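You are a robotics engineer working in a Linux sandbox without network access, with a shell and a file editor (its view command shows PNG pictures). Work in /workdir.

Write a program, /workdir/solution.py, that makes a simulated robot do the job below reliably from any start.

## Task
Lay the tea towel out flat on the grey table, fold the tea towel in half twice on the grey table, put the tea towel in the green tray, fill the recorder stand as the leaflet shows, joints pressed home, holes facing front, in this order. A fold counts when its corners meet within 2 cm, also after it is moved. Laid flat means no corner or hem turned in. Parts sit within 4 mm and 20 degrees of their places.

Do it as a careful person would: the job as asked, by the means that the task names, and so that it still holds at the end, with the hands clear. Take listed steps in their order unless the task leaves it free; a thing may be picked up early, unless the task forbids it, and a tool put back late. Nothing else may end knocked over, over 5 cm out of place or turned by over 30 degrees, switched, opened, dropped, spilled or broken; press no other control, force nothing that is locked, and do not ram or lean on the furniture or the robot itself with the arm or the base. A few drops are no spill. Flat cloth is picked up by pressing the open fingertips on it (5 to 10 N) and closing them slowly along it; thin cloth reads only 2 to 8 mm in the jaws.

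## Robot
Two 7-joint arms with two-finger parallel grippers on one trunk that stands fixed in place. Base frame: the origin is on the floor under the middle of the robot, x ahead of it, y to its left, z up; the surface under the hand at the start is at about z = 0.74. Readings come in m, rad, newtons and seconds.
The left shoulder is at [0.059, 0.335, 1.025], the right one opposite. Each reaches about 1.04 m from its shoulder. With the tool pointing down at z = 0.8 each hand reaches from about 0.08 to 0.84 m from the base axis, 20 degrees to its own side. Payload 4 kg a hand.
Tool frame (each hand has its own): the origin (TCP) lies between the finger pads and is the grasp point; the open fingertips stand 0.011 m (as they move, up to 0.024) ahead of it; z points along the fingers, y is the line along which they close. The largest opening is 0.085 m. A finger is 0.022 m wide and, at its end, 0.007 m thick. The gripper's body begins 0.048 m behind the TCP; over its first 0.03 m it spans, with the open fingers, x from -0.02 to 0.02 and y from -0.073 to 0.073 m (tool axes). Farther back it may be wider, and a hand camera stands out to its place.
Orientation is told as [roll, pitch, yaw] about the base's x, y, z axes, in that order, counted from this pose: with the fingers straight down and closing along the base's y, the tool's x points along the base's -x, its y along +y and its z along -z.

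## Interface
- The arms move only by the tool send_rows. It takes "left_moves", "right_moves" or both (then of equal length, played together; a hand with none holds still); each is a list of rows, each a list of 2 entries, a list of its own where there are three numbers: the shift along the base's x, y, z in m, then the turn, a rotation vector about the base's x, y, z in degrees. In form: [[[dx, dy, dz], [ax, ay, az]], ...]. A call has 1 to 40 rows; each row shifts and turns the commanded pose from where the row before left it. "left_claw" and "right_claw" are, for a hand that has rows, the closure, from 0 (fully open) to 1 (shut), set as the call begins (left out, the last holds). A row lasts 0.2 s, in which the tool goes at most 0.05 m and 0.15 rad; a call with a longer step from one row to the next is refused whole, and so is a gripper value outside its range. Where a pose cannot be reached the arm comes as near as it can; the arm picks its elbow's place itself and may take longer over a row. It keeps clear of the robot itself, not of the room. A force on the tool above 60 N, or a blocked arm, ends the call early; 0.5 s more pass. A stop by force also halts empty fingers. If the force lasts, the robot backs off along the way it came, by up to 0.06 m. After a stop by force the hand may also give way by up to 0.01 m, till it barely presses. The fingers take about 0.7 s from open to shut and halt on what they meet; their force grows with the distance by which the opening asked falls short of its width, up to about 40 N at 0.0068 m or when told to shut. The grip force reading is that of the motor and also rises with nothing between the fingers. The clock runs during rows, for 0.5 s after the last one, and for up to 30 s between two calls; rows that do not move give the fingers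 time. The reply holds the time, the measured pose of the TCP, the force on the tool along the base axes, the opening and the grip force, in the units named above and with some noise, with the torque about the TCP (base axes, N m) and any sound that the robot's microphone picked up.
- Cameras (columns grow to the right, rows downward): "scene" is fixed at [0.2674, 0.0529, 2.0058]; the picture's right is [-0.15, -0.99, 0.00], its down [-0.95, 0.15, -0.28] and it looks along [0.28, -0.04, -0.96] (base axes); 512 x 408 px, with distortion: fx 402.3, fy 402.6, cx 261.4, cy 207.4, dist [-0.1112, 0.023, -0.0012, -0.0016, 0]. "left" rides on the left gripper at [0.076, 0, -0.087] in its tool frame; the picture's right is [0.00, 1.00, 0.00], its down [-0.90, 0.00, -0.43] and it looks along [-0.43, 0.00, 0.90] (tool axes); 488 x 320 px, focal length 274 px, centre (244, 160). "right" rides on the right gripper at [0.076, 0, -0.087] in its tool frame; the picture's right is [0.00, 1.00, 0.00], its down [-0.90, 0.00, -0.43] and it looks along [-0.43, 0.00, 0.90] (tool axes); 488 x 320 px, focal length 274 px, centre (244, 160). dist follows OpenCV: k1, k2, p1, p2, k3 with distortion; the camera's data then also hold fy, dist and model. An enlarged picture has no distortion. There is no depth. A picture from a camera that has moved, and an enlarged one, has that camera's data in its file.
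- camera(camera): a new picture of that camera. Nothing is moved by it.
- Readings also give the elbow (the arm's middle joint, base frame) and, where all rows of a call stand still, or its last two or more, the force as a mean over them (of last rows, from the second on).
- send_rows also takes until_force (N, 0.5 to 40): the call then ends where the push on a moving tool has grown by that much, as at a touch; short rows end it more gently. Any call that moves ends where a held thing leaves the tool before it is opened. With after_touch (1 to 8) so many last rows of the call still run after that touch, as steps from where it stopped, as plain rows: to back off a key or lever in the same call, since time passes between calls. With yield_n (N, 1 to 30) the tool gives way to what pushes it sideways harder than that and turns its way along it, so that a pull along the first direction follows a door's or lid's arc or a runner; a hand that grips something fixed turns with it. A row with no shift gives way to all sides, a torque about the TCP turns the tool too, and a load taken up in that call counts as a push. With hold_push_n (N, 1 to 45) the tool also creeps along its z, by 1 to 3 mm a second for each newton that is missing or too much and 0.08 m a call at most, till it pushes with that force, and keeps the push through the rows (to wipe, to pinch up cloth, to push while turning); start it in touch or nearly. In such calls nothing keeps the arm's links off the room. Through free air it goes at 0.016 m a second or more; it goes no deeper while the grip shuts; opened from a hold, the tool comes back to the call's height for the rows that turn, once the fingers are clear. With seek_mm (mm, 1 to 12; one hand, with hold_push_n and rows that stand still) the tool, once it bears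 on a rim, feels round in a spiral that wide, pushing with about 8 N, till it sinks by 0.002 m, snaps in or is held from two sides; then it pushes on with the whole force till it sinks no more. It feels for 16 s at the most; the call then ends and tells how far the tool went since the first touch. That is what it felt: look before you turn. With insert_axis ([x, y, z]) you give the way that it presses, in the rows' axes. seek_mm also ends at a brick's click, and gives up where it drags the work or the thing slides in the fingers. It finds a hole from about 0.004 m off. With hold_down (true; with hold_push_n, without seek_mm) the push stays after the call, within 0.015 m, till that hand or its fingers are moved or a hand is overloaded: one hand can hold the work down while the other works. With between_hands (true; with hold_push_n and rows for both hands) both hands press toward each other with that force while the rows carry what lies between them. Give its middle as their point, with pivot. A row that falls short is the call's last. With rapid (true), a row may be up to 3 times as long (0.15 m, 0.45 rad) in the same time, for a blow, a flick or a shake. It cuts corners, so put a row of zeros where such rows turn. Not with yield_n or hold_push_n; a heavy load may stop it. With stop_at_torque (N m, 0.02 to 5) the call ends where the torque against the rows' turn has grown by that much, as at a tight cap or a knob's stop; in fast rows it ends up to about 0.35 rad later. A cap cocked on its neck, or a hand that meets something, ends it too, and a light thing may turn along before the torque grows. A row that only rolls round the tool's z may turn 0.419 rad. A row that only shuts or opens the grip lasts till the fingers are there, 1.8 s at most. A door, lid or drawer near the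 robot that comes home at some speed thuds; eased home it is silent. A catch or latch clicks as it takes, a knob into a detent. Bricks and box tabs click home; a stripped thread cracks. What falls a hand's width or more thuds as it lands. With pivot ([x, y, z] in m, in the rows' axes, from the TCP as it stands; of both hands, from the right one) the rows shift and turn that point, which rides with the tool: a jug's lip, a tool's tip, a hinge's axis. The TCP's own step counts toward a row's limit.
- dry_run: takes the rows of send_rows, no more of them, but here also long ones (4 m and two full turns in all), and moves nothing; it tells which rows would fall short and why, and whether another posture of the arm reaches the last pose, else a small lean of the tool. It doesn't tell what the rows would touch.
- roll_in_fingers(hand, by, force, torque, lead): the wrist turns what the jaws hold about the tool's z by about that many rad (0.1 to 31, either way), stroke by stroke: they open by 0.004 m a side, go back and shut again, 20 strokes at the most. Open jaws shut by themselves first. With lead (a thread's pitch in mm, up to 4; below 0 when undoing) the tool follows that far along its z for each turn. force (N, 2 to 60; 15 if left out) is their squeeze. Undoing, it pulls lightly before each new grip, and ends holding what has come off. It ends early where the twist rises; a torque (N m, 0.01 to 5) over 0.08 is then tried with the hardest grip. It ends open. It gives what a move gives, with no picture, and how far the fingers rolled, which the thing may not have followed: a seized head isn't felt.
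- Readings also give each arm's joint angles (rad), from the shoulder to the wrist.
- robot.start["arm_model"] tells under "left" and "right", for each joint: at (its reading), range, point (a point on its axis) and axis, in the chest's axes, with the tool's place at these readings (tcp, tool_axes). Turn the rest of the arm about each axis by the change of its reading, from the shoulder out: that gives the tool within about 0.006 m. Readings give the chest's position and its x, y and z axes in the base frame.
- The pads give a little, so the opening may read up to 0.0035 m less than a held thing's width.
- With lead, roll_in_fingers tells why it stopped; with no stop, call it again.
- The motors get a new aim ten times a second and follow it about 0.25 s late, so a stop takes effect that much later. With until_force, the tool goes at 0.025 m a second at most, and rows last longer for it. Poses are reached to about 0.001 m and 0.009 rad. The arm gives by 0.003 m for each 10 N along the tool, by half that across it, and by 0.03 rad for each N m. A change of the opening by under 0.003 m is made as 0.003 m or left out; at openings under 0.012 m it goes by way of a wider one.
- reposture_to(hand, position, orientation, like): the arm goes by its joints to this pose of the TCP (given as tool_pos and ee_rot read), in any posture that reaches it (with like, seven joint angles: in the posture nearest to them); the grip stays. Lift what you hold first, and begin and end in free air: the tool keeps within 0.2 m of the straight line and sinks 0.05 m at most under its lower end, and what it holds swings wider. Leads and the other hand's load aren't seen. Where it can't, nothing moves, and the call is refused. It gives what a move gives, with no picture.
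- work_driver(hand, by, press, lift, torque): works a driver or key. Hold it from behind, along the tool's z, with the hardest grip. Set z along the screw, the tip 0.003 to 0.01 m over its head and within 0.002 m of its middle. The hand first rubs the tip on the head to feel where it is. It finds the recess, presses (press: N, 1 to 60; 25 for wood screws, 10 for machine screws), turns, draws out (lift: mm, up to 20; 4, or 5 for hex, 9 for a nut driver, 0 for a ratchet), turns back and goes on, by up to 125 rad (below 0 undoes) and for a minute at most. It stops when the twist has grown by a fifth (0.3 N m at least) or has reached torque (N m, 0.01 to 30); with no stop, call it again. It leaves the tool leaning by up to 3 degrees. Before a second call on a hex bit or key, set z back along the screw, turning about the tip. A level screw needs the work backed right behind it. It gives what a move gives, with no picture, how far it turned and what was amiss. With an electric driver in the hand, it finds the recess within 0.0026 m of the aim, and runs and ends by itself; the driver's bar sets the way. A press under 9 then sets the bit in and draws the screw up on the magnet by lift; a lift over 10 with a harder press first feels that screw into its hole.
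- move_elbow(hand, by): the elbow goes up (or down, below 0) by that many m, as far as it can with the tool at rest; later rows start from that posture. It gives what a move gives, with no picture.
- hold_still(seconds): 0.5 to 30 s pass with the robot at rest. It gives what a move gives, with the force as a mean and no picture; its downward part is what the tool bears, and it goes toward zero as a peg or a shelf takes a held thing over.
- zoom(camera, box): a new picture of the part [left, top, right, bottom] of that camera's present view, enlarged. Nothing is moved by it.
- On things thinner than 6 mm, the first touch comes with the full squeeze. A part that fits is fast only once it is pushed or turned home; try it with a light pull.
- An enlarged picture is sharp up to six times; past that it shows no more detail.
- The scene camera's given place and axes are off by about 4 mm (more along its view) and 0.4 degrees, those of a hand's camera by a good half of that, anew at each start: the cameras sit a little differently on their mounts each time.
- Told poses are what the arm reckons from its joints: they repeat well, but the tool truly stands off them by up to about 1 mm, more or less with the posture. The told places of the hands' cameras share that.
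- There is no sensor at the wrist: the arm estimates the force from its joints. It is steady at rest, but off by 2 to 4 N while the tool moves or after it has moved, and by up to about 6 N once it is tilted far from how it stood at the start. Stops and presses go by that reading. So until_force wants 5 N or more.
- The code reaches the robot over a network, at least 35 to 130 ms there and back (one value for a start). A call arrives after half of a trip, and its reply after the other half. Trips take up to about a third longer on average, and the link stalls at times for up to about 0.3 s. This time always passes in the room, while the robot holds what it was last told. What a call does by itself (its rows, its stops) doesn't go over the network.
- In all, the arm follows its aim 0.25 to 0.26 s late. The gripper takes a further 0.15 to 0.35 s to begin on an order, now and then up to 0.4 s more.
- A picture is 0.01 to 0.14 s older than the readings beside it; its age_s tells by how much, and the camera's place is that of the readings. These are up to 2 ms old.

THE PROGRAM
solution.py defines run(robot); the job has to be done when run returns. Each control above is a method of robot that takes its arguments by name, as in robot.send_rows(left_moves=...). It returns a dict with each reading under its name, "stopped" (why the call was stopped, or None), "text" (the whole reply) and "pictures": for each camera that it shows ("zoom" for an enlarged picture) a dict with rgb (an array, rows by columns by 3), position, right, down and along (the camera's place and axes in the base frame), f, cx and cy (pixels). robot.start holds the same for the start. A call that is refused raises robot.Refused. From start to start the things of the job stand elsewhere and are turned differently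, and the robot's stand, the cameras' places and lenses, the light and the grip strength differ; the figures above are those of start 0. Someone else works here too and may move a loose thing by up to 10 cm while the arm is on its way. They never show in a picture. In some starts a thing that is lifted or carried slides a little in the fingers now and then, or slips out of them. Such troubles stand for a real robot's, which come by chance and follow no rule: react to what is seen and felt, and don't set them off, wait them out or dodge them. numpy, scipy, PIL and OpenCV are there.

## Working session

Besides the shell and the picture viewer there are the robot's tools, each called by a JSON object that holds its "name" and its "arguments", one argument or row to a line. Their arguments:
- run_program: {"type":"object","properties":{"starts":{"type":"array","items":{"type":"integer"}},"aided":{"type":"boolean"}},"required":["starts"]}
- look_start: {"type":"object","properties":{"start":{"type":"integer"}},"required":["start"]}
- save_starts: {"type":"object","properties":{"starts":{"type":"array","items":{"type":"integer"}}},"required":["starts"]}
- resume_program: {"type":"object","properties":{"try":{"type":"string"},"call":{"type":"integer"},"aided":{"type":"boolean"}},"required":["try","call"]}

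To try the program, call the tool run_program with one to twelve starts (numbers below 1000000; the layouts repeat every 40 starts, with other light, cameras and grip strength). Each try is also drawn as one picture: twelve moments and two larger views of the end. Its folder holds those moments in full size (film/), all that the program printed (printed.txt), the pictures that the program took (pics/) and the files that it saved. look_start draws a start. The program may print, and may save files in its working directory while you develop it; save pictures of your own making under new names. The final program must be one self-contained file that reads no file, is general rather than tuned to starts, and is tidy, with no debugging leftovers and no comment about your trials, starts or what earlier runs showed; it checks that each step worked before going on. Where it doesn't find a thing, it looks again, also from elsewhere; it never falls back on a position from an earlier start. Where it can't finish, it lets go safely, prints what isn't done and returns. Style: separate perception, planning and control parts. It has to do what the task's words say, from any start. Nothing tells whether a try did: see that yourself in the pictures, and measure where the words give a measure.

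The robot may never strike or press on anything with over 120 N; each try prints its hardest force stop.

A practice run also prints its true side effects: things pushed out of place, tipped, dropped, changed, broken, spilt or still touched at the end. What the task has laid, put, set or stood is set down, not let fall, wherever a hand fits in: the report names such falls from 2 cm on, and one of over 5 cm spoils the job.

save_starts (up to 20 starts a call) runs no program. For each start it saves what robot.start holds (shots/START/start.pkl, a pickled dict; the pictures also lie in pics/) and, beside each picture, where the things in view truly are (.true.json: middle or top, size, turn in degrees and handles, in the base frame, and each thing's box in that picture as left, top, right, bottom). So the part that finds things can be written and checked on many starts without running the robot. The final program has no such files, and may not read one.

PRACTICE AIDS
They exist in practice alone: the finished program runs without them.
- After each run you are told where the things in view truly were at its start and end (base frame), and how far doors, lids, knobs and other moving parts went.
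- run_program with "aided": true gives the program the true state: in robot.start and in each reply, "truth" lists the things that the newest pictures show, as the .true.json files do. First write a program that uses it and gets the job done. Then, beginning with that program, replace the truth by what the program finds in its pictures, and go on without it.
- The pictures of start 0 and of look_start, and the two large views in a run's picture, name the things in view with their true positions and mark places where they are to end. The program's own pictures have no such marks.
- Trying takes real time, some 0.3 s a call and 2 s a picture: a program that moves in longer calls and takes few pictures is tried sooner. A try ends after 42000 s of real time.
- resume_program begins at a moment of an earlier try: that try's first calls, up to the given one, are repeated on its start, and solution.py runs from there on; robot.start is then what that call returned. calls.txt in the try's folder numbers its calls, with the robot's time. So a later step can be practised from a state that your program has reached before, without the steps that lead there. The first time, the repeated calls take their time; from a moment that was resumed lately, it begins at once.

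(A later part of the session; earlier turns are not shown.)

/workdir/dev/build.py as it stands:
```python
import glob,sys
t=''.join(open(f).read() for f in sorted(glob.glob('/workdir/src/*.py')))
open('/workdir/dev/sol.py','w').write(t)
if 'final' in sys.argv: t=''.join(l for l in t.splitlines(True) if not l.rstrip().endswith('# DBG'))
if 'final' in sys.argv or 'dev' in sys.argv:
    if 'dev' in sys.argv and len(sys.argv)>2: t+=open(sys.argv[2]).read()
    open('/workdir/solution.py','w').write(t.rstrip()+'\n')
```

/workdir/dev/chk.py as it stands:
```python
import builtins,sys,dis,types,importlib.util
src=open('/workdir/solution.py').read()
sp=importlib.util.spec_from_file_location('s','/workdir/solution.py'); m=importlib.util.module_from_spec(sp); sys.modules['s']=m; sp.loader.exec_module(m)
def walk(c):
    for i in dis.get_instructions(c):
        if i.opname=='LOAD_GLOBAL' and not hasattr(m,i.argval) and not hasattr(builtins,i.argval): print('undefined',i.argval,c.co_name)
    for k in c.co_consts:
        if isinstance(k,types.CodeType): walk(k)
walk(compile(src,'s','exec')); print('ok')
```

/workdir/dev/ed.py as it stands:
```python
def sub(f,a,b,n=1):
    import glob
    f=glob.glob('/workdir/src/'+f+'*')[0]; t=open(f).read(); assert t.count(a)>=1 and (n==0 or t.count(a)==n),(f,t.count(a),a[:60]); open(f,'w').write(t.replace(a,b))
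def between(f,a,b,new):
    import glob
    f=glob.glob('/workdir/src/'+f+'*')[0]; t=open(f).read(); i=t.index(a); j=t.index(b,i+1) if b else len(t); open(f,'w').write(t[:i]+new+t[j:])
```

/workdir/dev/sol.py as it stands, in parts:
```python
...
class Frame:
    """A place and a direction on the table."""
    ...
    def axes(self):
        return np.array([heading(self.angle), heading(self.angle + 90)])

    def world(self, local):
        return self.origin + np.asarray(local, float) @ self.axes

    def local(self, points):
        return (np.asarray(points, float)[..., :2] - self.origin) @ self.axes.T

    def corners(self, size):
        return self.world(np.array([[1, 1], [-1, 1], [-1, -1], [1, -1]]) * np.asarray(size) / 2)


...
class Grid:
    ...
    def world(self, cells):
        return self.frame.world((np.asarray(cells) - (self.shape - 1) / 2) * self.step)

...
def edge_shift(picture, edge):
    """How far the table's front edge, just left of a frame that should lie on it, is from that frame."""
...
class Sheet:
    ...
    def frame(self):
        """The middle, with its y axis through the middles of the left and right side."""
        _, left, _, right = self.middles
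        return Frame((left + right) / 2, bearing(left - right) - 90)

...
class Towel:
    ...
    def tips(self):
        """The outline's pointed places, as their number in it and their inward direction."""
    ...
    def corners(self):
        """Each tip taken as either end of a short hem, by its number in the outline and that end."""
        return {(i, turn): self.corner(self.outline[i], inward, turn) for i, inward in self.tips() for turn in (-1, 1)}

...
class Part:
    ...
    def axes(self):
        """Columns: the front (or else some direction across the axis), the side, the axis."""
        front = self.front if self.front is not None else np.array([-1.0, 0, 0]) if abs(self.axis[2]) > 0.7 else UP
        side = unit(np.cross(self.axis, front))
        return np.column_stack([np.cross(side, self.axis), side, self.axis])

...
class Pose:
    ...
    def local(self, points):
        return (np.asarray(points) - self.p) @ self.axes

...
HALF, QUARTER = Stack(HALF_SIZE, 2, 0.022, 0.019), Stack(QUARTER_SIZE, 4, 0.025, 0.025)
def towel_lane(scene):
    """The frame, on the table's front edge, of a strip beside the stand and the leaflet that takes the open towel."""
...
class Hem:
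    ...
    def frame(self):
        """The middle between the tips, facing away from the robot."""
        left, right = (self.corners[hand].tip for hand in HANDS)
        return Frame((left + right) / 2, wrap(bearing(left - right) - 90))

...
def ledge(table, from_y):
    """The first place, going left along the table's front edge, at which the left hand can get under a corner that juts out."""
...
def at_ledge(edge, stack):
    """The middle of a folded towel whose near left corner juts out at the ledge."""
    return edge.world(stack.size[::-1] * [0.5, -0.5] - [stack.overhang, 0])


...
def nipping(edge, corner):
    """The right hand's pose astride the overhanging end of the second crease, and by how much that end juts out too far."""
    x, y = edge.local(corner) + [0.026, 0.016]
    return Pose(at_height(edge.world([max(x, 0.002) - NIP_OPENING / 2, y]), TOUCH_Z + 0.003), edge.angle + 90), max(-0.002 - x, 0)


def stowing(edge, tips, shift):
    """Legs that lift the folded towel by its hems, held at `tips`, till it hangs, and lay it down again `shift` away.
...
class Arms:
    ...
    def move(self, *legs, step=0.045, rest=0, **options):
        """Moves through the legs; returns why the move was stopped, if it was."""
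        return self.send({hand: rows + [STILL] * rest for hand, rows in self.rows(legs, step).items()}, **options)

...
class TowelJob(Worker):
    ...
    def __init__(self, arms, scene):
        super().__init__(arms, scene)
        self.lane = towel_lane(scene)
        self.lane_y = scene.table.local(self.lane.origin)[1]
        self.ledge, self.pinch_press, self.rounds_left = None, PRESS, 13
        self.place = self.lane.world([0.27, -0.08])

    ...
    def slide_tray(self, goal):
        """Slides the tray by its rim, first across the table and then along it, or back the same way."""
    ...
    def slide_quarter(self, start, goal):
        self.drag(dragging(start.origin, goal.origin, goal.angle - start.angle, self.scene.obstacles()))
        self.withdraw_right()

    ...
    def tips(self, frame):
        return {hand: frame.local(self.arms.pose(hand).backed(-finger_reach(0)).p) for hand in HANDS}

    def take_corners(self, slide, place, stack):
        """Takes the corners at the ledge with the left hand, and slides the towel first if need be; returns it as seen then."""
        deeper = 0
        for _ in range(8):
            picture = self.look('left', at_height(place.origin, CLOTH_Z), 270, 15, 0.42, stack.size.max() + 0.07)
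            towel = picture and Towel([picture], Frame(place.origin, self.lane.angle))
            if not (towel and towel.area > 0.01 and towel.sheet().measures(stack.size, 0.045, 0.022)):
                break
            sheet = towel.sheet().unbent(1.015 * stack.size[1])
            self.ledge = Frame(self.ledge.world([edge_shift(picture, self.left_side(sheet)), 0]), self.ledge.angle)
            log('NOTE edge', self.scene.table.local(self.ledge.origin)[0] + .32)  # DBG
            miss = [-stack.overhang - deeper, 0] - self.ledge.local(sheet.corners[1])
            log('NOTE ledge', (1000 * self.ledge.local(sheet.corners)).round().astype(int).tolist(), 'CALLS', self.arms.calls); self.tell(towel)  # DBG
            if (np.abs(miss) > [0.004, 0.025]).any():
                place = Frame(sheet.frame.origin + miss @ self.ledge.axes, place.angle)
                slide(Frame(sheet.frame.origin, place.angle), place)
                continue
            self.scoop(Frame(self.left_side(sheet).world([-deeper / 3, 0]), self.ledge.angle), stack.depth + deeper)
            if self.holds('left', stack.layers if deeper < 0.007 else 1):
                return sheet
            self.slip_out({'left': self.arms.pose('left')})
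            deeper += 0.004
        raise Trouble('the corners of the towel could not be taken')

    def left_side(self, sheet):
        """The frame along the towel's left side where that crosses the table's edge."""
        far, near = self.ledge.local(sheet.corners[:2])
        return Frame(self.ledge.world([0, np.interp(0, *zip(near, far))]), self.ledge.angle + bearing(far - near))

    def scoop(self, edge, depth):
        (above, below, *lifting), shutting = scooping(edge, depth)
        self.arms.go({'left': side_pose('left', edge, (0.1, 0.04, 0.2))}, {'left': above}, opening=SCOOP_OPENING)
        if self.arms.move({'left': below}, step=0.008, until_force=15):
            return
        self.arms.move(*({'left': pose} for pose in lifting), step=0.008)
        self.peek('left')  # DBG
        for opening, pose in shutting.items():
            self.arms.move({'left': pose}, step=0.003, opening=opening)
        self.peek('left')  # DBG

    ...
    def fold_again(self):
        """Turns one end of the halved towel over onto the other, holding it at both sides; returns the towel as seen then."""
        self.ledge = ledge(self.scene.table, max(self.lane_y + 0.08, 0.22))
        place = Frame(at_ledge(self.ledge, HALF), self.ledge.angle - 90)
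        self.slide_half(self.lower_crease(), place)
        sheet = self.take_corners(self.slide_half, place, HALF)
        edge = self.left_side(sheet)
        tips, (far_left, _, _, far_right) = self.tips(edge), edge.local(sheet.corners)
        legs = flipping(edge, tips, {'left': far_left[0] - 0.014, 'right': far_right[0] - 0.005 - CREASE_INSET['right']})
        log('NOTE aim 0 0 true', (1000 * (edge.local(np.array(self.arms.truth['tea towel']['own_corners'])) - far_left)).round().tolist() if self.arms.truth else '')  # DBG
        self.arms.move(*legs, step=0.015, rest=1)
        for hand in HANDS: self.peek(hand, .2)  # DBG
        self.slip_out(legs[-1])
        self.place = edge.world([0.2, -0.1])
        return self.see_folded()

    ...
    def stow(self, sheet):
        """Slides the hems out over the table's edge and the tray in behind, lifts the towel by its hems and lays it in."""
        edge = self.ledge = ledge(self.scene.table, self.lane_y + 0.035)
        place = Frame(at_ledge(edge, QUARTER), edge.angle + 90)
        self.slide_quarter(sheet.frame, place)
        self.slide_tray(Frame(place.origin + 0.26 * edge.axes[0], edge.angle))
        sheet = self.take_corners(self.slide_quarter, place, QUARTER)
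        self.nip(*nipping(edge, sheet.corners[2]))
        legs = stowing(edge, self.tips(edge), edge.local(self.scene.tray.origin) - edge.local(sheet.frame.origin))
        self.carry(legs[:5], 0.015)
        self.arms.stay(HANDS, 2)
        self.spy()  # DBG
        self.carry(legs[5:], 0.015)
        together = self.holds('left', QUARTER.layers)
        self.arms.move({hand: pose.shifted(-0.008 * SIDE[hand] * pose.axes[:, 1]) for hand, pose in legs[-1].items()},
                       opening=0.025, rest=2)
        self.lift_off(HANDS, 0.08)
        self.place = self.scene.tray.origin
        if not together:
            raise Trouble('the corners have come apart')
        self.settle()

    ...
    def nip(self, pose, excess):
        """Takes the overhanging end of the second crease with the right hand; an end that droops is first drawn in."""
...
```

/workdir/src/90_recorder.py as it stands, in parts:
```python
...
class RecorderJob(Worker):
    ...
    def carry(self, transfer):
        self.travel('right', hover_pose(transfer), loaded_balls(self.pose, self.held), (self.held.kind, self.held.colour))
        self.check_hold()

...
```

```bash
cd /workdir/dev && python - <<'E'
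from ed import *
sub('80',"""        if self.arms.move({'left': below}, step=0.008, until_force=15):
            return
""","""        if self.arms.move({'left': below}, step=0.008, until_force=15):
            self.arms.move({'left': above}, opening=0, rest=2)
            return
""")
sub('80',"""            self.ledge = Frame(self.ledge.world([edge_shift(picture, self.left_side(sheet)), 0]), self.ledge.angle)
""","""            shift = edge_shift(picture, self.left_side(sheet))
            self.ledge, self.table = (Frame(frame.world([shift, 0]), frame.angle) for frame in (self.ledge, self.table))
""")
sub('80',"ledge(self.scene.table, ","ledge(self.table, ",2)
sub('80',"        self.lane = towel_lane(scene)\n","        self.table, self.lane = scene.table, towel_lane(scene)\n")
between('80',"        edge = self.ledge = ledge(","        self.carry(legs[:5], 0.015)","""        self.ledge = ledge(self.table, self.lane_y + 0.035)
        place = Frame(at_ledge(self.ledge, QUARTER), self.ledge.angle + 90)
        self.slide_quarter(sheet.frame, place)
        self.slide_tray(Frame(place.origin + 0.26 * self.ledge.axes[0], self.ledge.angle))
        sheet, edge = self.take_corners(self.slide_quarter, place, QUARTER), self.ledge
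        self.nip(*nipping(edge, sheet.corners[2]))
        legs = stowing(edge, self.tips(edge), edge.local(self.scene.tray.origin) - edge.local(sheet.frame.origin))
""")
E
cat ../src/90_recorder.py
```

```text
PECKS = [np.zeros(2)] + [reach * heading(angle) for reach, count in ((0.0015, 6), (0.003, 12))
                         for angle in np.arange(count) * 360 / count]
BELOW = {'middle': 'foot', 'head': 'middle'}
FIRST_PUSH = {'rod': 6, 'foot': 40, 'middle': 16, 'head': 16}


class RecorderJob(Worker):
    """Fills the stand with the right hand, in the leaflet's order; the left hand only looks on."""

    def __init__(self, arms, scene):
        super().__init__(arms, scene)
        self.hold = None
        self.doubted, self.nudged = set(), []

    @property
    def pose(self):
        return self.arms.pose('right')

    @property
    def held(self):
        part, pose = self.hold
        return carried(part, pose, self.pose)

    def run(self):
        """Returns what is left undone."""
        self.survey_board()
        undone = {}
        for key in LEAFLET_ORDER:
            try:
                if (BELOW.get(key[0]), key[1]) in undone:
                    raise Trouble('the joint below it is missing')
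                self.fit(key)
            except Trouble as trouble:
                undone[key] = f'the {key[1]} {key[0]} is not in the stand ({trouble})'
        return list(undone.values())

    def views_round(self, place, distance):
        pictures = (self.look('right', at_height(place, TABLE_Z + 0.06), yaw, 30, distance) for yaw in (325, 250, 110, 35))
        return [picture for picture in pictures if picture]

    def survey_board(self):
        """Finds the board anew, and all loose parts on and about it."""
        pictures = self.views_round(self.scene.board.origin, 0.38)
        self.arms.tune('right', pictures)
        pictures = [self.arms.tuned('right', picture.data) for picture in pictures]
        self.scene.board = find_board(pictures, self.scene.table) or self.scene.board
        grid = Grid(self.scene.board, (0.56, 0.44), 0.003)
        self.scene.loose = {key: part for key, part in self.scene.loose.items()
                            if box_distance(*grid.frame.local(part.middle), (0.4, 0.3)) > 0}
        for key in sorted(LEAFLET_ORDER, key=lambda key: -PROFILES[key[0]][0, -1]):
            if key not in self.scene.fitted and key not in self.scene.loose:
                self.note(key, self.scene.search(pictures, key, grid))

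    def note(self, key, part):
        self.scene.loose.pop(key, None)
        if part:
            self.scene.loose[key] = part

    def seek(self, key):
        """Looks for a part that is not where it was last seen: about the board, then all over the table."""
        self.survey_board()
        for place in (self.scene.stand.origin, self.scene.table.world([-0.08, 0.12])):
            if key not in self.scene.loose:
                self.note(key, self.scene.search(self.views_round(place, 0.42), key, Grid(Frame(place, 0), (0.6, 0.7), 0.003)))
        if key not in self.scene.loose:
            raise Trouble('it was not found')

    def look_on(self, *view):
        """The left hand's picture, in a list that is empty if there is no place to look from."""
        picture = None
        with contextlib.suppress(Trouble):
            picture = self.look('left', *view)
        self.travel('left', REST['left'])
        return [picture] if picture else []

    def look_at(self, part, yaw):
        return self.look('right', part.at(0.55 * part.length), yaw, 40, 0.2 + part.length / 2, part.length + 0.02,
                         self.scene.parts((part.kind, part.colour)))

    def from_aside(self, part):
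        return self.look_on(part.middle, self.scene.stand.angle + 280, 55, 0.36, part.length + 0.05)

    def stand_has_moved(self):
        """Looks for the stand from aside, and notes where it is if that is elsewhere."""
        pictures = self.look_on(at_height(self.scene.stand.origin, STAND_TOP_Z), 280, 40, 0.5) + [self.arms.picture('right')]
        stand = find_stand(pictures, self.scene.table)
        if stand is None:
            raise Trouble('the stand was not found')
        stand = refitted_stand(pictures, stand)[0]
        moved = np.abs(stand.corners(STAND_SIZE) - self.scene.stand.corners(STAND_SIZE)).max() > 0.005
        if moved:
            self.scene.stand = stand
        return moved

    def fit(self, key):
        """Brings one part onto its seat and makes sure of it there."""
        last = Trouble('no grip on it suits its seat')
        for _ in range(12):
            try:
                log('FIT', key)  # DBG
                if self.hold:
                    self.recover(lying=True)
                if key not in self.scene.fitted:
                    self.advance(key)
                if key in self.scene.fitted:
                    return self.make_sure(self.scene.seat(*key))
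            except Trouble as trouble:
                log('TROUBLE', trouble)  # DBG
                last = trouble
                with contextlib.suppress(Trouble):
                    self.recover()
        raise last

    def advance(self, key):
        """Seats the part, or sets it down for a new grip if it lies or faces the wrong way, or else makes room round it."""
        part = self.inspect(key)
        transfer = plan_next_move(self.scene, part, self.pose.yaw)
        pushes = transfer is None and not part.upright and plan_nudges(self.scene, part)
        if pushes:
            return self.nudge(key, *pushes[self.nudged.count(key) % len(pushes)])
        if transfer is None:
            part = self.inspect(self.neighbour(part))
            transfer = plan_next_move(self.scene, part, self.pose.yaw, to_seat=False)
        log('plan', transfer)  # DBG
        if transfer is None:
            raise Trouble('there is no room to take it')
        self.take(part, transfer)
        if transfer.seats:
            self.seat(transfer)
        else:
            self.set_down(transfer)

    def nudge(self, key, above, before, start, end):
        """Pushes a lying part out of a tight place; it may roll on, so it has to be looked for again."""
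        self.travel('right', above, but=key, opening=0)
        self.note(key, None)
        self.nudged.append(key)
        if not self.arms.move({'right': before}, {'right': start}, step=0.015, until_force=12):
            self.arms.move({'right': end}, step=0.003, until_force=15)
        self.arms.move({'right': self.pose.backed(0.05)}, {'right': self.pose.backed(0.05).shifted(0.03 * UP)}, step=0.015)

    def neighbour(self, part):
        """The loose part that most hems this one in."""
        apart = {key: part.distance(other.base[None])[0] for key, other in self.scene.loose.items() if other is not part}
        if min(apart.values(), default=1) > 0.12:
            raise Trouble('there is no room to take it')
        return min(apart, key=apart.get)

    def recover(self, lying=False):
        """Backs off and sets down what the hand still holds."""
        raised = eased('right', self.pose.shifted(0.06 * UP), most=10)
        if raised and raised.p[2] < 1.15:
            self.arms.move({'right': raised})
        if self.hold and self.arms.gap('right') > 0.0015:
            spots = free_spots(self.scene, self.held, lying or self.held.axis[2] < 0.5)
            transfer = plan_putting(self.scene, self.held, self.pose, spots)
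            if transfer is None:
                raise Trouble('there is no room to set it down')
            self.set_down(transfer)
        elif self.hold:
            self.note((self.held.kind, self.held.colour), None)
        self.hold = None

    def inspect(self, key):
        """Looks closely at a loose part, from one side after another till its holes show."""
        if key not in self.scene.loose:
            self.seek(key)
        part, pictures = self.scene.loose[key], []
        first = bearing(part.axis) + 60 if not part.upright else self.scene.board.angle if part.front is None else bearing(-part.front)
        yaws = [first + turn for turn in (0, 120, 240, 180, 60, 300)]
        while yaws:
            picture = self.look_at(part, yaws.pop(0))
            if picture is None:
                continue
            pictures.append(picture)
            part = refitted(pictures, part, 0.002, *((0.0002, 1 if part.kind == 'rod' else 0.1) if part.upright else (0.001, 2)))
            log('inspect', part, agreement([picture], [part], 'base'), self.true(key))  # DBG
            if not shows(pictures, part):
                if len(pictures) == 1:
                    continue
                self.note(key, None)
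                raise Trouble('it is not where it was seen')
            if part.kind == 'rod' or not part.upright:
                yaws = yaws if len(pictures) == 1 else []
                continue
            front = hole_direction(picture, part)
            if front is not None:
                settled = part.front is not None or abs(wrap(bearing(front) - bearing(picture.position - part.base))) < 50
                part, yaws = replace(part, front=front), [] if settled else [bearing(-front)]
        self.note(key, part)
        return part

    def take(self, part, transfer):
        self.grip(part, transfer)
        self.arms.go({'right': self.pose.shifted(0.045 * UP)}, step=0.012)
        self.check_hold()

    def grip(self, part, transfer):
        """Checks from just above that the part is still there, and grips it. Glare may hide it, so it is doubted only once."""
        key = part.kind, part.colour
        self.travel('right', transfer.take.shifted(0.075 * UP), hand_balls(transfer.opening), key, opening=transfer.opening)
        picture = self.arms.close_up('right', part.middle, 0.14)
        log('hover', agreement([picture], [refitted([picture], part, 0.001, 0.0002, 0.1)], 'base', .003), refitted([picture], part, 0.001, 0.0002, 0.1), self.true(key))  # DBG
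        if key not in self.doubted and not shows([picture], refitted([picture], part, 0.001, 0.0002, 0.1)):
            self.doubted.add(key)
            raise Trouble('it has been moved')
        self.arms.move({'right': transfer.take}, step=0.015, until_force=12)
        if not self.arms.arrived({'right': transfer.take}):
            raise Trouble('the fingers met something')
        self.arms.stay(['right'], opening=0)
        axis = unit(part.axis - (part.axis @ self.pose.axes[:, 1]) * self.pose.axes[:, 1])
        middle = part.at((self.pose.p - part.base) @ part.axis)
        centred = part.moved(-self.pose.local(middle)[1] * self.pose.axes[:, 1],
                             Rotation.align_vectors([axis], [part.axis])[0].as_matrix(), middle)
        self.hold = centred, self.pose
        self.check_hold()

    def check_hold(self):
        if self.arms.gap('right') < 0.0015:
            raise Trouble('it is not in the fingers')

    def carry(self, transfer):
        self.travel('right', hover_pose(transfer), loaded_balls(self.pose, self.held), (self.held.kind, self.held.colour))
        self.check_hold()

    def look_at_held(self, seat):
        """Sees how the part sits in the fingers; returns the hand's own pictures."""
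        aside = self.from_aside(self.held)
        pictures = [self.arms.picture('right'), self.arms.close_up('right', (self.held.base + seat.base) / 2, 0.11)]
        self.check_hold()
        end_on = length(np.cross(pictures[0].position - self.held.base, self.held.axis)) < 0.035
        if aside or not end_on:
            part, fit = refitted_in_hand(aside if end_on else pictures, aside, self.held, self.pose.p, self.pose.axes)
            log('in hand', self.pose.local(part.base) - self.pose.local(self.held.base), fit, len(aside), part, self.true((part.kind, part.colour)))  # DBG
            if fit > SEEN:
                self.hold = part, self.pose
        return pictures

    def poise(self, target, above):
        """Holds the part in line with the target, a little above it."""
        goal = target.moved(above * UP)
        pose = bringing(self.pose, self.held, goal, self.pose.yaw)
        self.arms.go({'right': pose.shifted(0.004 * UP)}, {'right': pose}, step=0.015)
        for _ in range(3):
            miss = (goal.base - self.held.base)[:2]
            if length(miss) > 0.0005:
                self.arms.move({'right': self.pose.shifted(miss)})

    def push_down(self, by, force, step=0.003):
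        """Lowers the hand by so much at most; returns whether it met that force."""
        return bool(self.arms.move({'right': self.pose.shifted(-by * UP)}, step=step, until_force=force))

    def release(self, opening):
        self.arms.stay(['right'], opening=opening)
        self.hold = None
        way = [self.pose.shifted(0.04 * UP), eased('right', self.pose.shifted(0.075 * UP))]
        self.arms.move(*({'right': pose} for pose in way if pose), step=0.02)

    def set_down(self, transfer):
        """Stands or lays the held part on the table."""
        self.carry(transfer)
        target = replace(transfer.target, front=None)
        self.poise(target, 0.012)
        self.push_down(0.03, 6, 0.002)
        self.note((target.kind, target.colour), replace(target, base=at_height(self.held.base, target.base[2]), front=self.held.front))
        self.arms.stay(['right'], opening=transfer.opening + 0.01)
        self.arms.move({'right': self.pose.backed(0.04)}, step=0.02)
        self.release(transfer.opening + 0.01)

    def bring_to_stand(self, transfer):
        """Carries the part above its seat, and after the stand if that has been moved; returns the seat."""
        key = self.held.kind, self.held.colour
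        for _ in range(3):
            self.carry(transfer)
            pictures = self.look_at_held(transfer.target)
            joints = [self.scene.seat(kind, colour) for kind, colour in self.scene.fitted if kind != 'rod']
            stand, fit = refitted_stand(pictures, self.scene.stand, joints)
            log('stand', stand, fit, self.arms.truth.get('recorder stand', {}).get('centre'))  # DBG
            if fit > SEEN:
                self.scene.stand = stand
            if fit > SEEN or not self.stand_has_moved():
                seat = self.scene.seat(*key)
                return replace(seat, base=socket_place(pictures[-1], seat.base)) if seat.kind == 'rod' else seat
            transfer = plan_putting(self.scene, self.held, self.pose, [self.scene.seat(*key)])
            if transfer is None:
                break
        raise Trouble('the stand has been moved')

    def seat(self, transfer):
        """Feels the held part onto its seat, pushes it home and lets go of it."""
        seat = self.bring_to_stand(transfer)
        rod, depth = seat.kind == 'rod', FIT_DEPTH[seat.kind]
        short = lambda: self.held.base[2] - seat.base[2]
        self.arms.heard = ''
        for peck in PECKS:
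            self.poise(seat.moved(at_height(peck, 0.0)), depth + 0.004)
            in_line, met = self.pose, self.push_down(short() + 0.016, FIRST_PUSH[seat.kind])
            self.check_hold()
            log('short', short())  # DBG
            if not met and self.arms.force('right')[2] < 8:
                raise Trouble('its seat was not felt')
            if short() < depth - (0.008 if rod else 0.003):
                break
        else:
            raise Trouble('it did not go in')
        self.push_home(seat, in_line)
        self.note((seat.kind, seat.colour), None)
        self.scene.fitted.append((seat.kind, seat.colour))
        self.release(transfer.opening)

    def yet_to_snap(self, seat):
        return seat.kind in BELOW and 'snap' not in self.arms.heard

    def push_home(self, seat, in_line):
        """Pushes a held joint down till it snaps in; the hand gives sideways, and is steered back in line."""
        for by in (0.022, 0.01, 0.01):
            if self.yet_to_snap(seat) and self.arms.force('right')[2] < 34:
                self.arms.move({'right': in_line.at_z(self.pose.p[2] - by)}, step=0.002, until_force=40)

    def make_sure(self, seat):
        """Checks a part on its seat; presses it home and turns its holes to the front if need be."""
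        if 'snap' not in self.arms.heard and (self.height_over(seat) > 0.004 or self.yet_to_snap(seat)):
            self.press_home(seat)
            if self.yet_to_snap(seat):
                self.twist(seat, seat)
            if 'snap' not in self.arms.heard and self.height_over(seat) > 0.007:
                raise Trouble('it does not go home')
        if seat.kind != 'rod':
            picture = self.look_at(seat, bearing(-seat.front))
            front = picture and hole_direction(picture, refitted([picture], seat, 0.002, 0.0002, 0.1))
            log('front', front is not None and wrap(bearing(front) - bearing(seat.front)), self.true((seat.kind, seat.colour)))  # DBG
            if front is not None and abs(wrap(bearing(front) - bearing(seat.front))) > 10:
                self.twist(replace(seat, front=front), seat)
                raise Trouble('its holes do not face front')

    def height_over(self, seat):
        """How far above its seat a part stands that has been let go there."""
        pictures = [self.arms.close_up('right', seat.middle, 0.14), *self.from_aside(seat)]
        for turn in (0, 50, None):
            found = refitted_on_seat(pictures, seat, FIT_DEPTH[seat.kind])
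            marks = [agreement(own, [found], 'base', 0.002) for own in (pictures, pictures[:1], pictures[-1:])]
            log('seated', found, found.base[2] - seat.base[2], np.array(marks), self.true((seat.kind, seat.colour)))  # DBG
            if max(marks) > SEEN * (1.7 if seat.kind == 'rod' else 1):
                return found.base[2] - seat.base[2]
            if turn is not None:
                pictures += filter(None, [self.look_at(seat, self.scene.stand.angle - 20 - turn)])
        self.scene.fitted.remove((seat.kind, seat.colour))
        raise Trouble('it is not on its seat')

    def press_home(self, seat):
        """Presses on the part's top with the fingertips, harder than the grip could."""
        log('PRESS')  # DBG
        opening, pose = 0.015 * (seat.kind == 'foot'), pressing(self.scene, seat, self.pose.yaw)
        self.travel('right', pose, hand_balls(WIDEST), (seat.kind, seat.colour), opening=opening)
        self.arms.stay(['right'], 2)
        self.push_down(FIT_DEPTH[seat.kind] + 0.04, 6 if seat.kind == 'rod' else 40, 0.0025)
        self.release(opening)

    def twist(self, part, seat):
        """Grips a part on its seat, which sets it straight, turns it to the front and pushes it home."""
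        log('TWIST')  # DBG
        transfer = plan_transfer(self.scene, part, clear_grasps(self.scene, part), [seat], self.pose.yaw)
        if transfer:
            self.grip(part, transfer)
            pose, self.hold = bringing(self.pose, self.held, replace(self.held, front=seat.front), self.pose.yaw), None
            self.arms.move({'right': pose})
            self.push_home(seat, pose)
            self.release(transfer.opening)

    def true(self, key):  # DBG
        t = self.arms.truth.get('cleaning rod' if key[0] == 'rod' else f'{key[1]} {key[0]} joint')  # DBG
        return t and ('T', t['centre'], t['tilt'], wrap(t['yaw'] - 90))  # DBG
```

```bash
cd /workdir && cat src/30_towel.py
```

```text
TOWEL_SIZE = np.array([0.39, 0.292])
HALF_SIZE = TOWEL_SIZE * [0.5, 1]
QUARTER_SIZE = TOWEL_SIZE[::-1] / 2
STRIPES = 7
OUTER_STRIPES = (0.024, 0.033)
STRIPE_WIDTH = 0.011
CLOTH_Z = TABLE_Z + 0.002


@dataclass(eq=False)
class Corner:
    """A tip of the towel's outline; `sharp` tells how like a flat corner it is, and is None for a place on a straight hem."""
    tip: np.ndarray
    inward: float
    sharp: float = None
    height: float = 0.0


@dataclass(eq=False)
class Sheet:
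    """Four straight sides fitted to the towel's outline; `fault` is how far the outline strays from them."""
    corners: np.ndarray
    fault: float

    @property
    def middles(self):
        """The middles of the far, left, near and right side."""
        return (self.corners + np.roll(self.corners, 1, 0)) / 2

    @property
    def frame(self):
        """The middle, with its y axis through the middles of the left and right side."""
        _, left, _, right = self.middles
        return Frame((left + right) / 2, bearing(left - right) - 90)

    @property
    def size(self):
        far, left, near, right = self.middles
        return np.array([length(far - near), length(left - right)])

    @property
    def sides(self):
        return np.linalg.norm(self.corners - np.roll(self.corners, 1, 0), axis=1)

    def unbent(self, depth):
        """The sheet with its near side, which droops, where it would be if it were level."""
        far, near = self.corners[[0, 3]], self.corners[[1, 2]]
        return replace(self, corners=np.array([far[0], *(far + depth * unit(near - far)), far[1]]))

    def measures(self, size, less, more):
        """Whether it is a clean oblong whose sides fall short of a size, or exceed it, by no more than given."""
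        over = np.sort(self.sides) - np.sort(np.tile(size, 2))
        return -less < over.min() and over.max() < more and self.fault < 0.8 * less


class Towel:
    """The towel as a picture from above shows it; a second picture gives the heights of its tips."""

    def __init__(self, pictures, frame, aside=None, z=CLOTH_Z, step=0.001):
        self.above, self.aside = pictures[0], aside
        self.grid = Grid(frame, (0.7, 0.7), step)
        self.yellow = mosaic(pictures, self.grid, 'yellow', z)
        cloth = cv2.morphologyEx((self.yellow > 0.5).astype(np.uint8), cv2.MORPH_OPEN, self.grid.disc(0.003))
        joined = cv2.morphologyEx(cloth, cv2.MORPH_CLOSE, self.grid.disc(0.024))
        labels, count = ndimage.label(joined)
        sizes = ndimage.sum(joined, labels, range(count + 1))
        self.mask = ndimage.binary_fill_holes((labels == np.argmax(sizes)) & (joined > 0))
        self.area = self.mask.sum() * step ** 2
        self.openness = self.area / TOWEL_SIZE.prod()
        if self.area > 0.005:
            self.yellow *= cv2.dilate(self.mask.astype(np.uint8), self.grid.disc(0.007))
            line = max(cv2.findContours(self.mask.astype(np.uint8), cv2.RETR_EXTERNAL, cv2.CHAIN_APPROX_NONE)[0], key=len)
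            self.outline = self.grid.world(line[:, 0, ::-1])
            self.centre = self.grid.world(ndimage.center_of_mass(self.mask))

    def sheet(self):
        frame = self.grid.frame
        frame = Frame(self.centre, frame.angle + wrap(cv2.minAreaRect(self.outline.astype(np.float32))[2] - frame.angle, 45))
        points, lines = frame.local(self.outline), []
        scaled = points / np.abs(points).max(0)
        for angle in range(0, 360, 90):
            out, along = heading(angle), heading(angle + 90)
            side = points[scaled @ out > 1.1 * np.abs(scaled @ along)]
            slope, offset = np.polyfit(side @ along, side @ out, 1) if len(side) > 5 else (0, 0)
            lines.append([*(out - slope * along), -offset])
        crossings = np.cross(lines, np.roll(lines, -1, 0))
        corners = frame.world(crossings[:, :2] / crossings[:, 2:])
        rim = np.concatenate([np.linspace(a, b, 200) for a, b in zip(corners, np.roll(corners, 1, 0))])
        apart = np.linalg.norm(rim[:, None] - self.outline, axis=2)
        return Sheet(corners, float(max(apart.min(0).max(), apart.min(1).max())))

    def bluntness(self):
        """How far the cloth falls short of each corner of its sheet."""
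        return np.linalg.norm(self.sheet().corners[:, None] - self.outline, axis=2).min(1)

    def skew(self):
        """How much longer the diagonal from the far left tip is than the other; its tips curl up, and so seem farther out."""
        tips = self.outline[np.argmax(self.sheet().frame.local(self.outline) @ [[1, -1, -1, 1], [1, 1, -1, -1]], 0)]
        return length(tips[0] - tips[2]) - length(tips[1] - tips[3]) - 0.004

    def is_open(self):
        return self.openness > 0.94 and self.sheet().measures(TOWEL_SIZE, 0.04, 0.02)

    def is_flat(self):
        return self.openness > 0.96 and self.sheet().measures(TOWEL_SIZE, 0.012, 0.018)

    def lies_like(self, other):
        """Whether its outline is much the same as that of an earlier view."""
        apart = np.linalg.norm(self.outline[::4, None] - other.outline[::4], axis=2)
        return max(apart.min(0).max(), apart.min(1).max()) < 0.022

    def corner_match(self, frame, turn, stripe):
        """How like a flat corner the cloth looks, with its first stripe that far from the side; 1 at best.

        The frame points inward from the tip; `turn` is 1 where a short hem ends, going anticlockwise, and -1 where it begins.
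        """
        steps = np.arange(-0.011, 0.044, 0.002)
        along, across = np.meshgrid(steps, steps, indexing='ij')
        inside = (along > 0) & (across > 0)
        off_stripe = np.abs(across - stripe) - STRIPE_WIDTH / 2
        yellow = self.grid.read(self.yellow, Frame(frame.origin, frame.angle - 45 * turn).world(np.stack([along, turn * across], -1)))
        near_tip = along + across < 0.024
        faults = [1 - yellow[inside & (off_stripe > 0.001)].mean(), 1 - yellow[inside & near_tip].mean(),
                  yellow[inside & (off_stripe < -0.001)].mean(), yellow[across < 0].mean(), yellow[along < 0].mean()]
        return 1 - float(np.dot(faults, [1, 0.5, 0.5, 1, 1]))

    def raised(self, place):
        """The point on the line of sight through a place at which both pictures show the same cloth."""
        if self.aside is None:
            return at_height(place, CLOTH_Z)
        patch = at_height(Grid(Frame(place, 0), (0.024, 0.024), 0.001).points, CLOTH_Z)
        first, pixels = self.above.sample(self.above.like('yellow'), patch)[0], self.above.pixels(patch)

        def misfit(z):
            second, seen = self.aside.sample(self.aside.like('yellow'), self.above.on_plane(pixels, z))
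            return np.abs(first - second).mean() if seen.all() else 1.0

        return self.above.on_plane(self.above.pixels(at_height(place, CLOTH_Z)), min(np.arange(0, 0.05, 0.002) + TABLE_Z, key=misfit))

    def corner(self, tip, inward, turn):
        fits = []
        for stripe, more in itertools.product(OUTER_STRIPES, (-12, 12)):
            frame = polished(Frame(tip, inward + more), lambda f: self.corner_match(f, turn, stripe), 0.003, 6)[0]
            fits.append((frame if length(frame.origin - tip) < 0.012 else Frame(tip, inward), turn, stripe))
        fit = max(fits, key=lambda fit: self.corner_match(*fit))
        point, inward = self.raised(fit[0].world([0.005, 0])), fit[0].angle
        return Corner(point[:2] - 0.005 * heading(inward), inward, self.corner_match(*fit), point[2] - TABLE_Z)

    def tips(self):
        """The outline's pointed places, as their number in it and their inward direction."""
        line, span = self.outline, int(0.014 / self.grid.step)
        back, ahead = unit(np.roll(line, span, 0) - line), unit(np.roll(line, -span, 0) - line)
        bend = np.degrees(np.arctan2(ahead[:, 0] * back[:, 1] - ahead[:, 1] * back[:, 0], -(back * ahead).sum(1)))
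        bend = ndimage.gaussian_filter1d(bend, 2, mode='wrap')
        peaks = np.flatnonzero((bend == ndimage.maximum_filter1d(bend, 2 * span, mode='wrap')) & (bend > 30))
        return [(i, bearing(ahead[i] - back[i]) + 90) for i in peaks]

    def stripe_ends(self):
        """1 at each place of the outline where a stripe runs out, and below 0 where one runs along it."""
        along = unit(np.roll(self.outline, -6, 0) - np.roll(self.outline, 6, 0))
        white = self.grid.read(self.yellow, self.outline + 0.004 * along[:, ::-1] * [-1, 1]) < 0.5
        marks = np.zeros(len(white))
        for run, in ndimage.find_objects(ndimage.label(white)[0]):
            size = (run.stop - run.start) * self.grid.step
            marks[(run.start + run.stop) // 2] = float(size > 0.003) if size < 0.022 else -size / 0.04
        return marks

    def corners(self):
        """Each tip taken as either end of a short hem, by its number in the outline and that end."""
        return {(i, turn): self.corner(self.outline[i], inward, turn) for i, inward in self.tips() for turn in (-1, 1)}

    def hems(self):
        """Pairs of tips, anticlockwise, with how like the ends of a short hem they are and whether all of it shows."""
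        corners, marks, pairs = self.corners(), self.stripe_ends(), []
        for i, j in itertools.permutations({i for i, _ in corners}, 2):
            first, last = corners[i, -1], corners[j, 1]
            between = np.arange(i, i + (j - i) % len(marks)) % len(marks)
            way, chord = cv2.arcLength(self.outline[between][::5].astype(np.float32), False), length(first.tip - last.tip)
            if 0.105 < chord < 0.32:
                stripes = marks[between].sum()
                merit = first.sharp + last.sharp - 0.2 * abs(stripes - STRIPES) - 10 * max(0, way - 0.31, 0.15 - chord)
                whole = way > 0.25 and merit > (0.65 if stripes > STRIPES - 0.5 and way < 0.307 else 1.28)
                pairs.append((first, last, merit, whole))
        return pairs

    def along_hem(self, corner, turn):
        """A place on the short hem that leads from a corner, well before the outline bends away from it."""
        start = np.argmin(np.linalg.norm(self.outline - corner.tip, axis=1))
        points = self.outline[(start - turn * np.arange(8, 300, 8)) % len(self.outline)]
        chords = np.linalg.norm(points[1:] - points[0], axis=1)
        straight = np.cumsum(np.linalg.norm(np.diff(points, axis=0), axis=1)) < chords + 0.008
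        i = min(np.argmax(chords > np.clip(chords[straight].max() - 0.05, 0.16, 0.22)) + 1, len(points) - 2)
        return Corner(points[i], bearing(points[i + 1] - points[i - 4]) - 90 * turn)
```

```bash
cd /workdir && grep -l Traceback runs/09*/log.txt runs/1*/log.txt; python dev/build.py final && python dev/chk.py; python -m py_compile solution.py; wc solution.py; grep -n "DBG\|log(\|truth\|pickle\|\.calls\|spy\|peek\|tell(" solution.py; awk 'length>140' solution.py | wc -l; cp solution.py dev/final_21a.py; cp -r src dev/src_ctx21a
```

```text
runs/105_start160/log.txt
runs/105_start182/log.txt
runs/105_start189/log.txt
runs/106_start182/log.txt
runs/108_start182/log.txt
ok
  2867  16917 145034 solution.py
163:    return np.log(cv2.GaussianBlur(rgb.astype(np.float32), (0, 0), 0.6) + 6)
1
```

```bash
cd /workdir && for r in 105_start160 106_start182 108_start182; do grep -A30 Traceback runs/$r/log.txt | grep -v "^  " | head -3; done; cmp solution.py dev/final_21a.py && echo same
```

```text
Traceback (most recent call last):
AttributeError: 'NoneType' object has no attribute 'take'

Traceback (most recent call last):
KeyError: ('middle', 'cream')

Traceback (most recent call last):
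<run_path>.Trouble: stopped in row 4 (right hand): the held thing left the tool; the commanded pose is now the measured one

same
```

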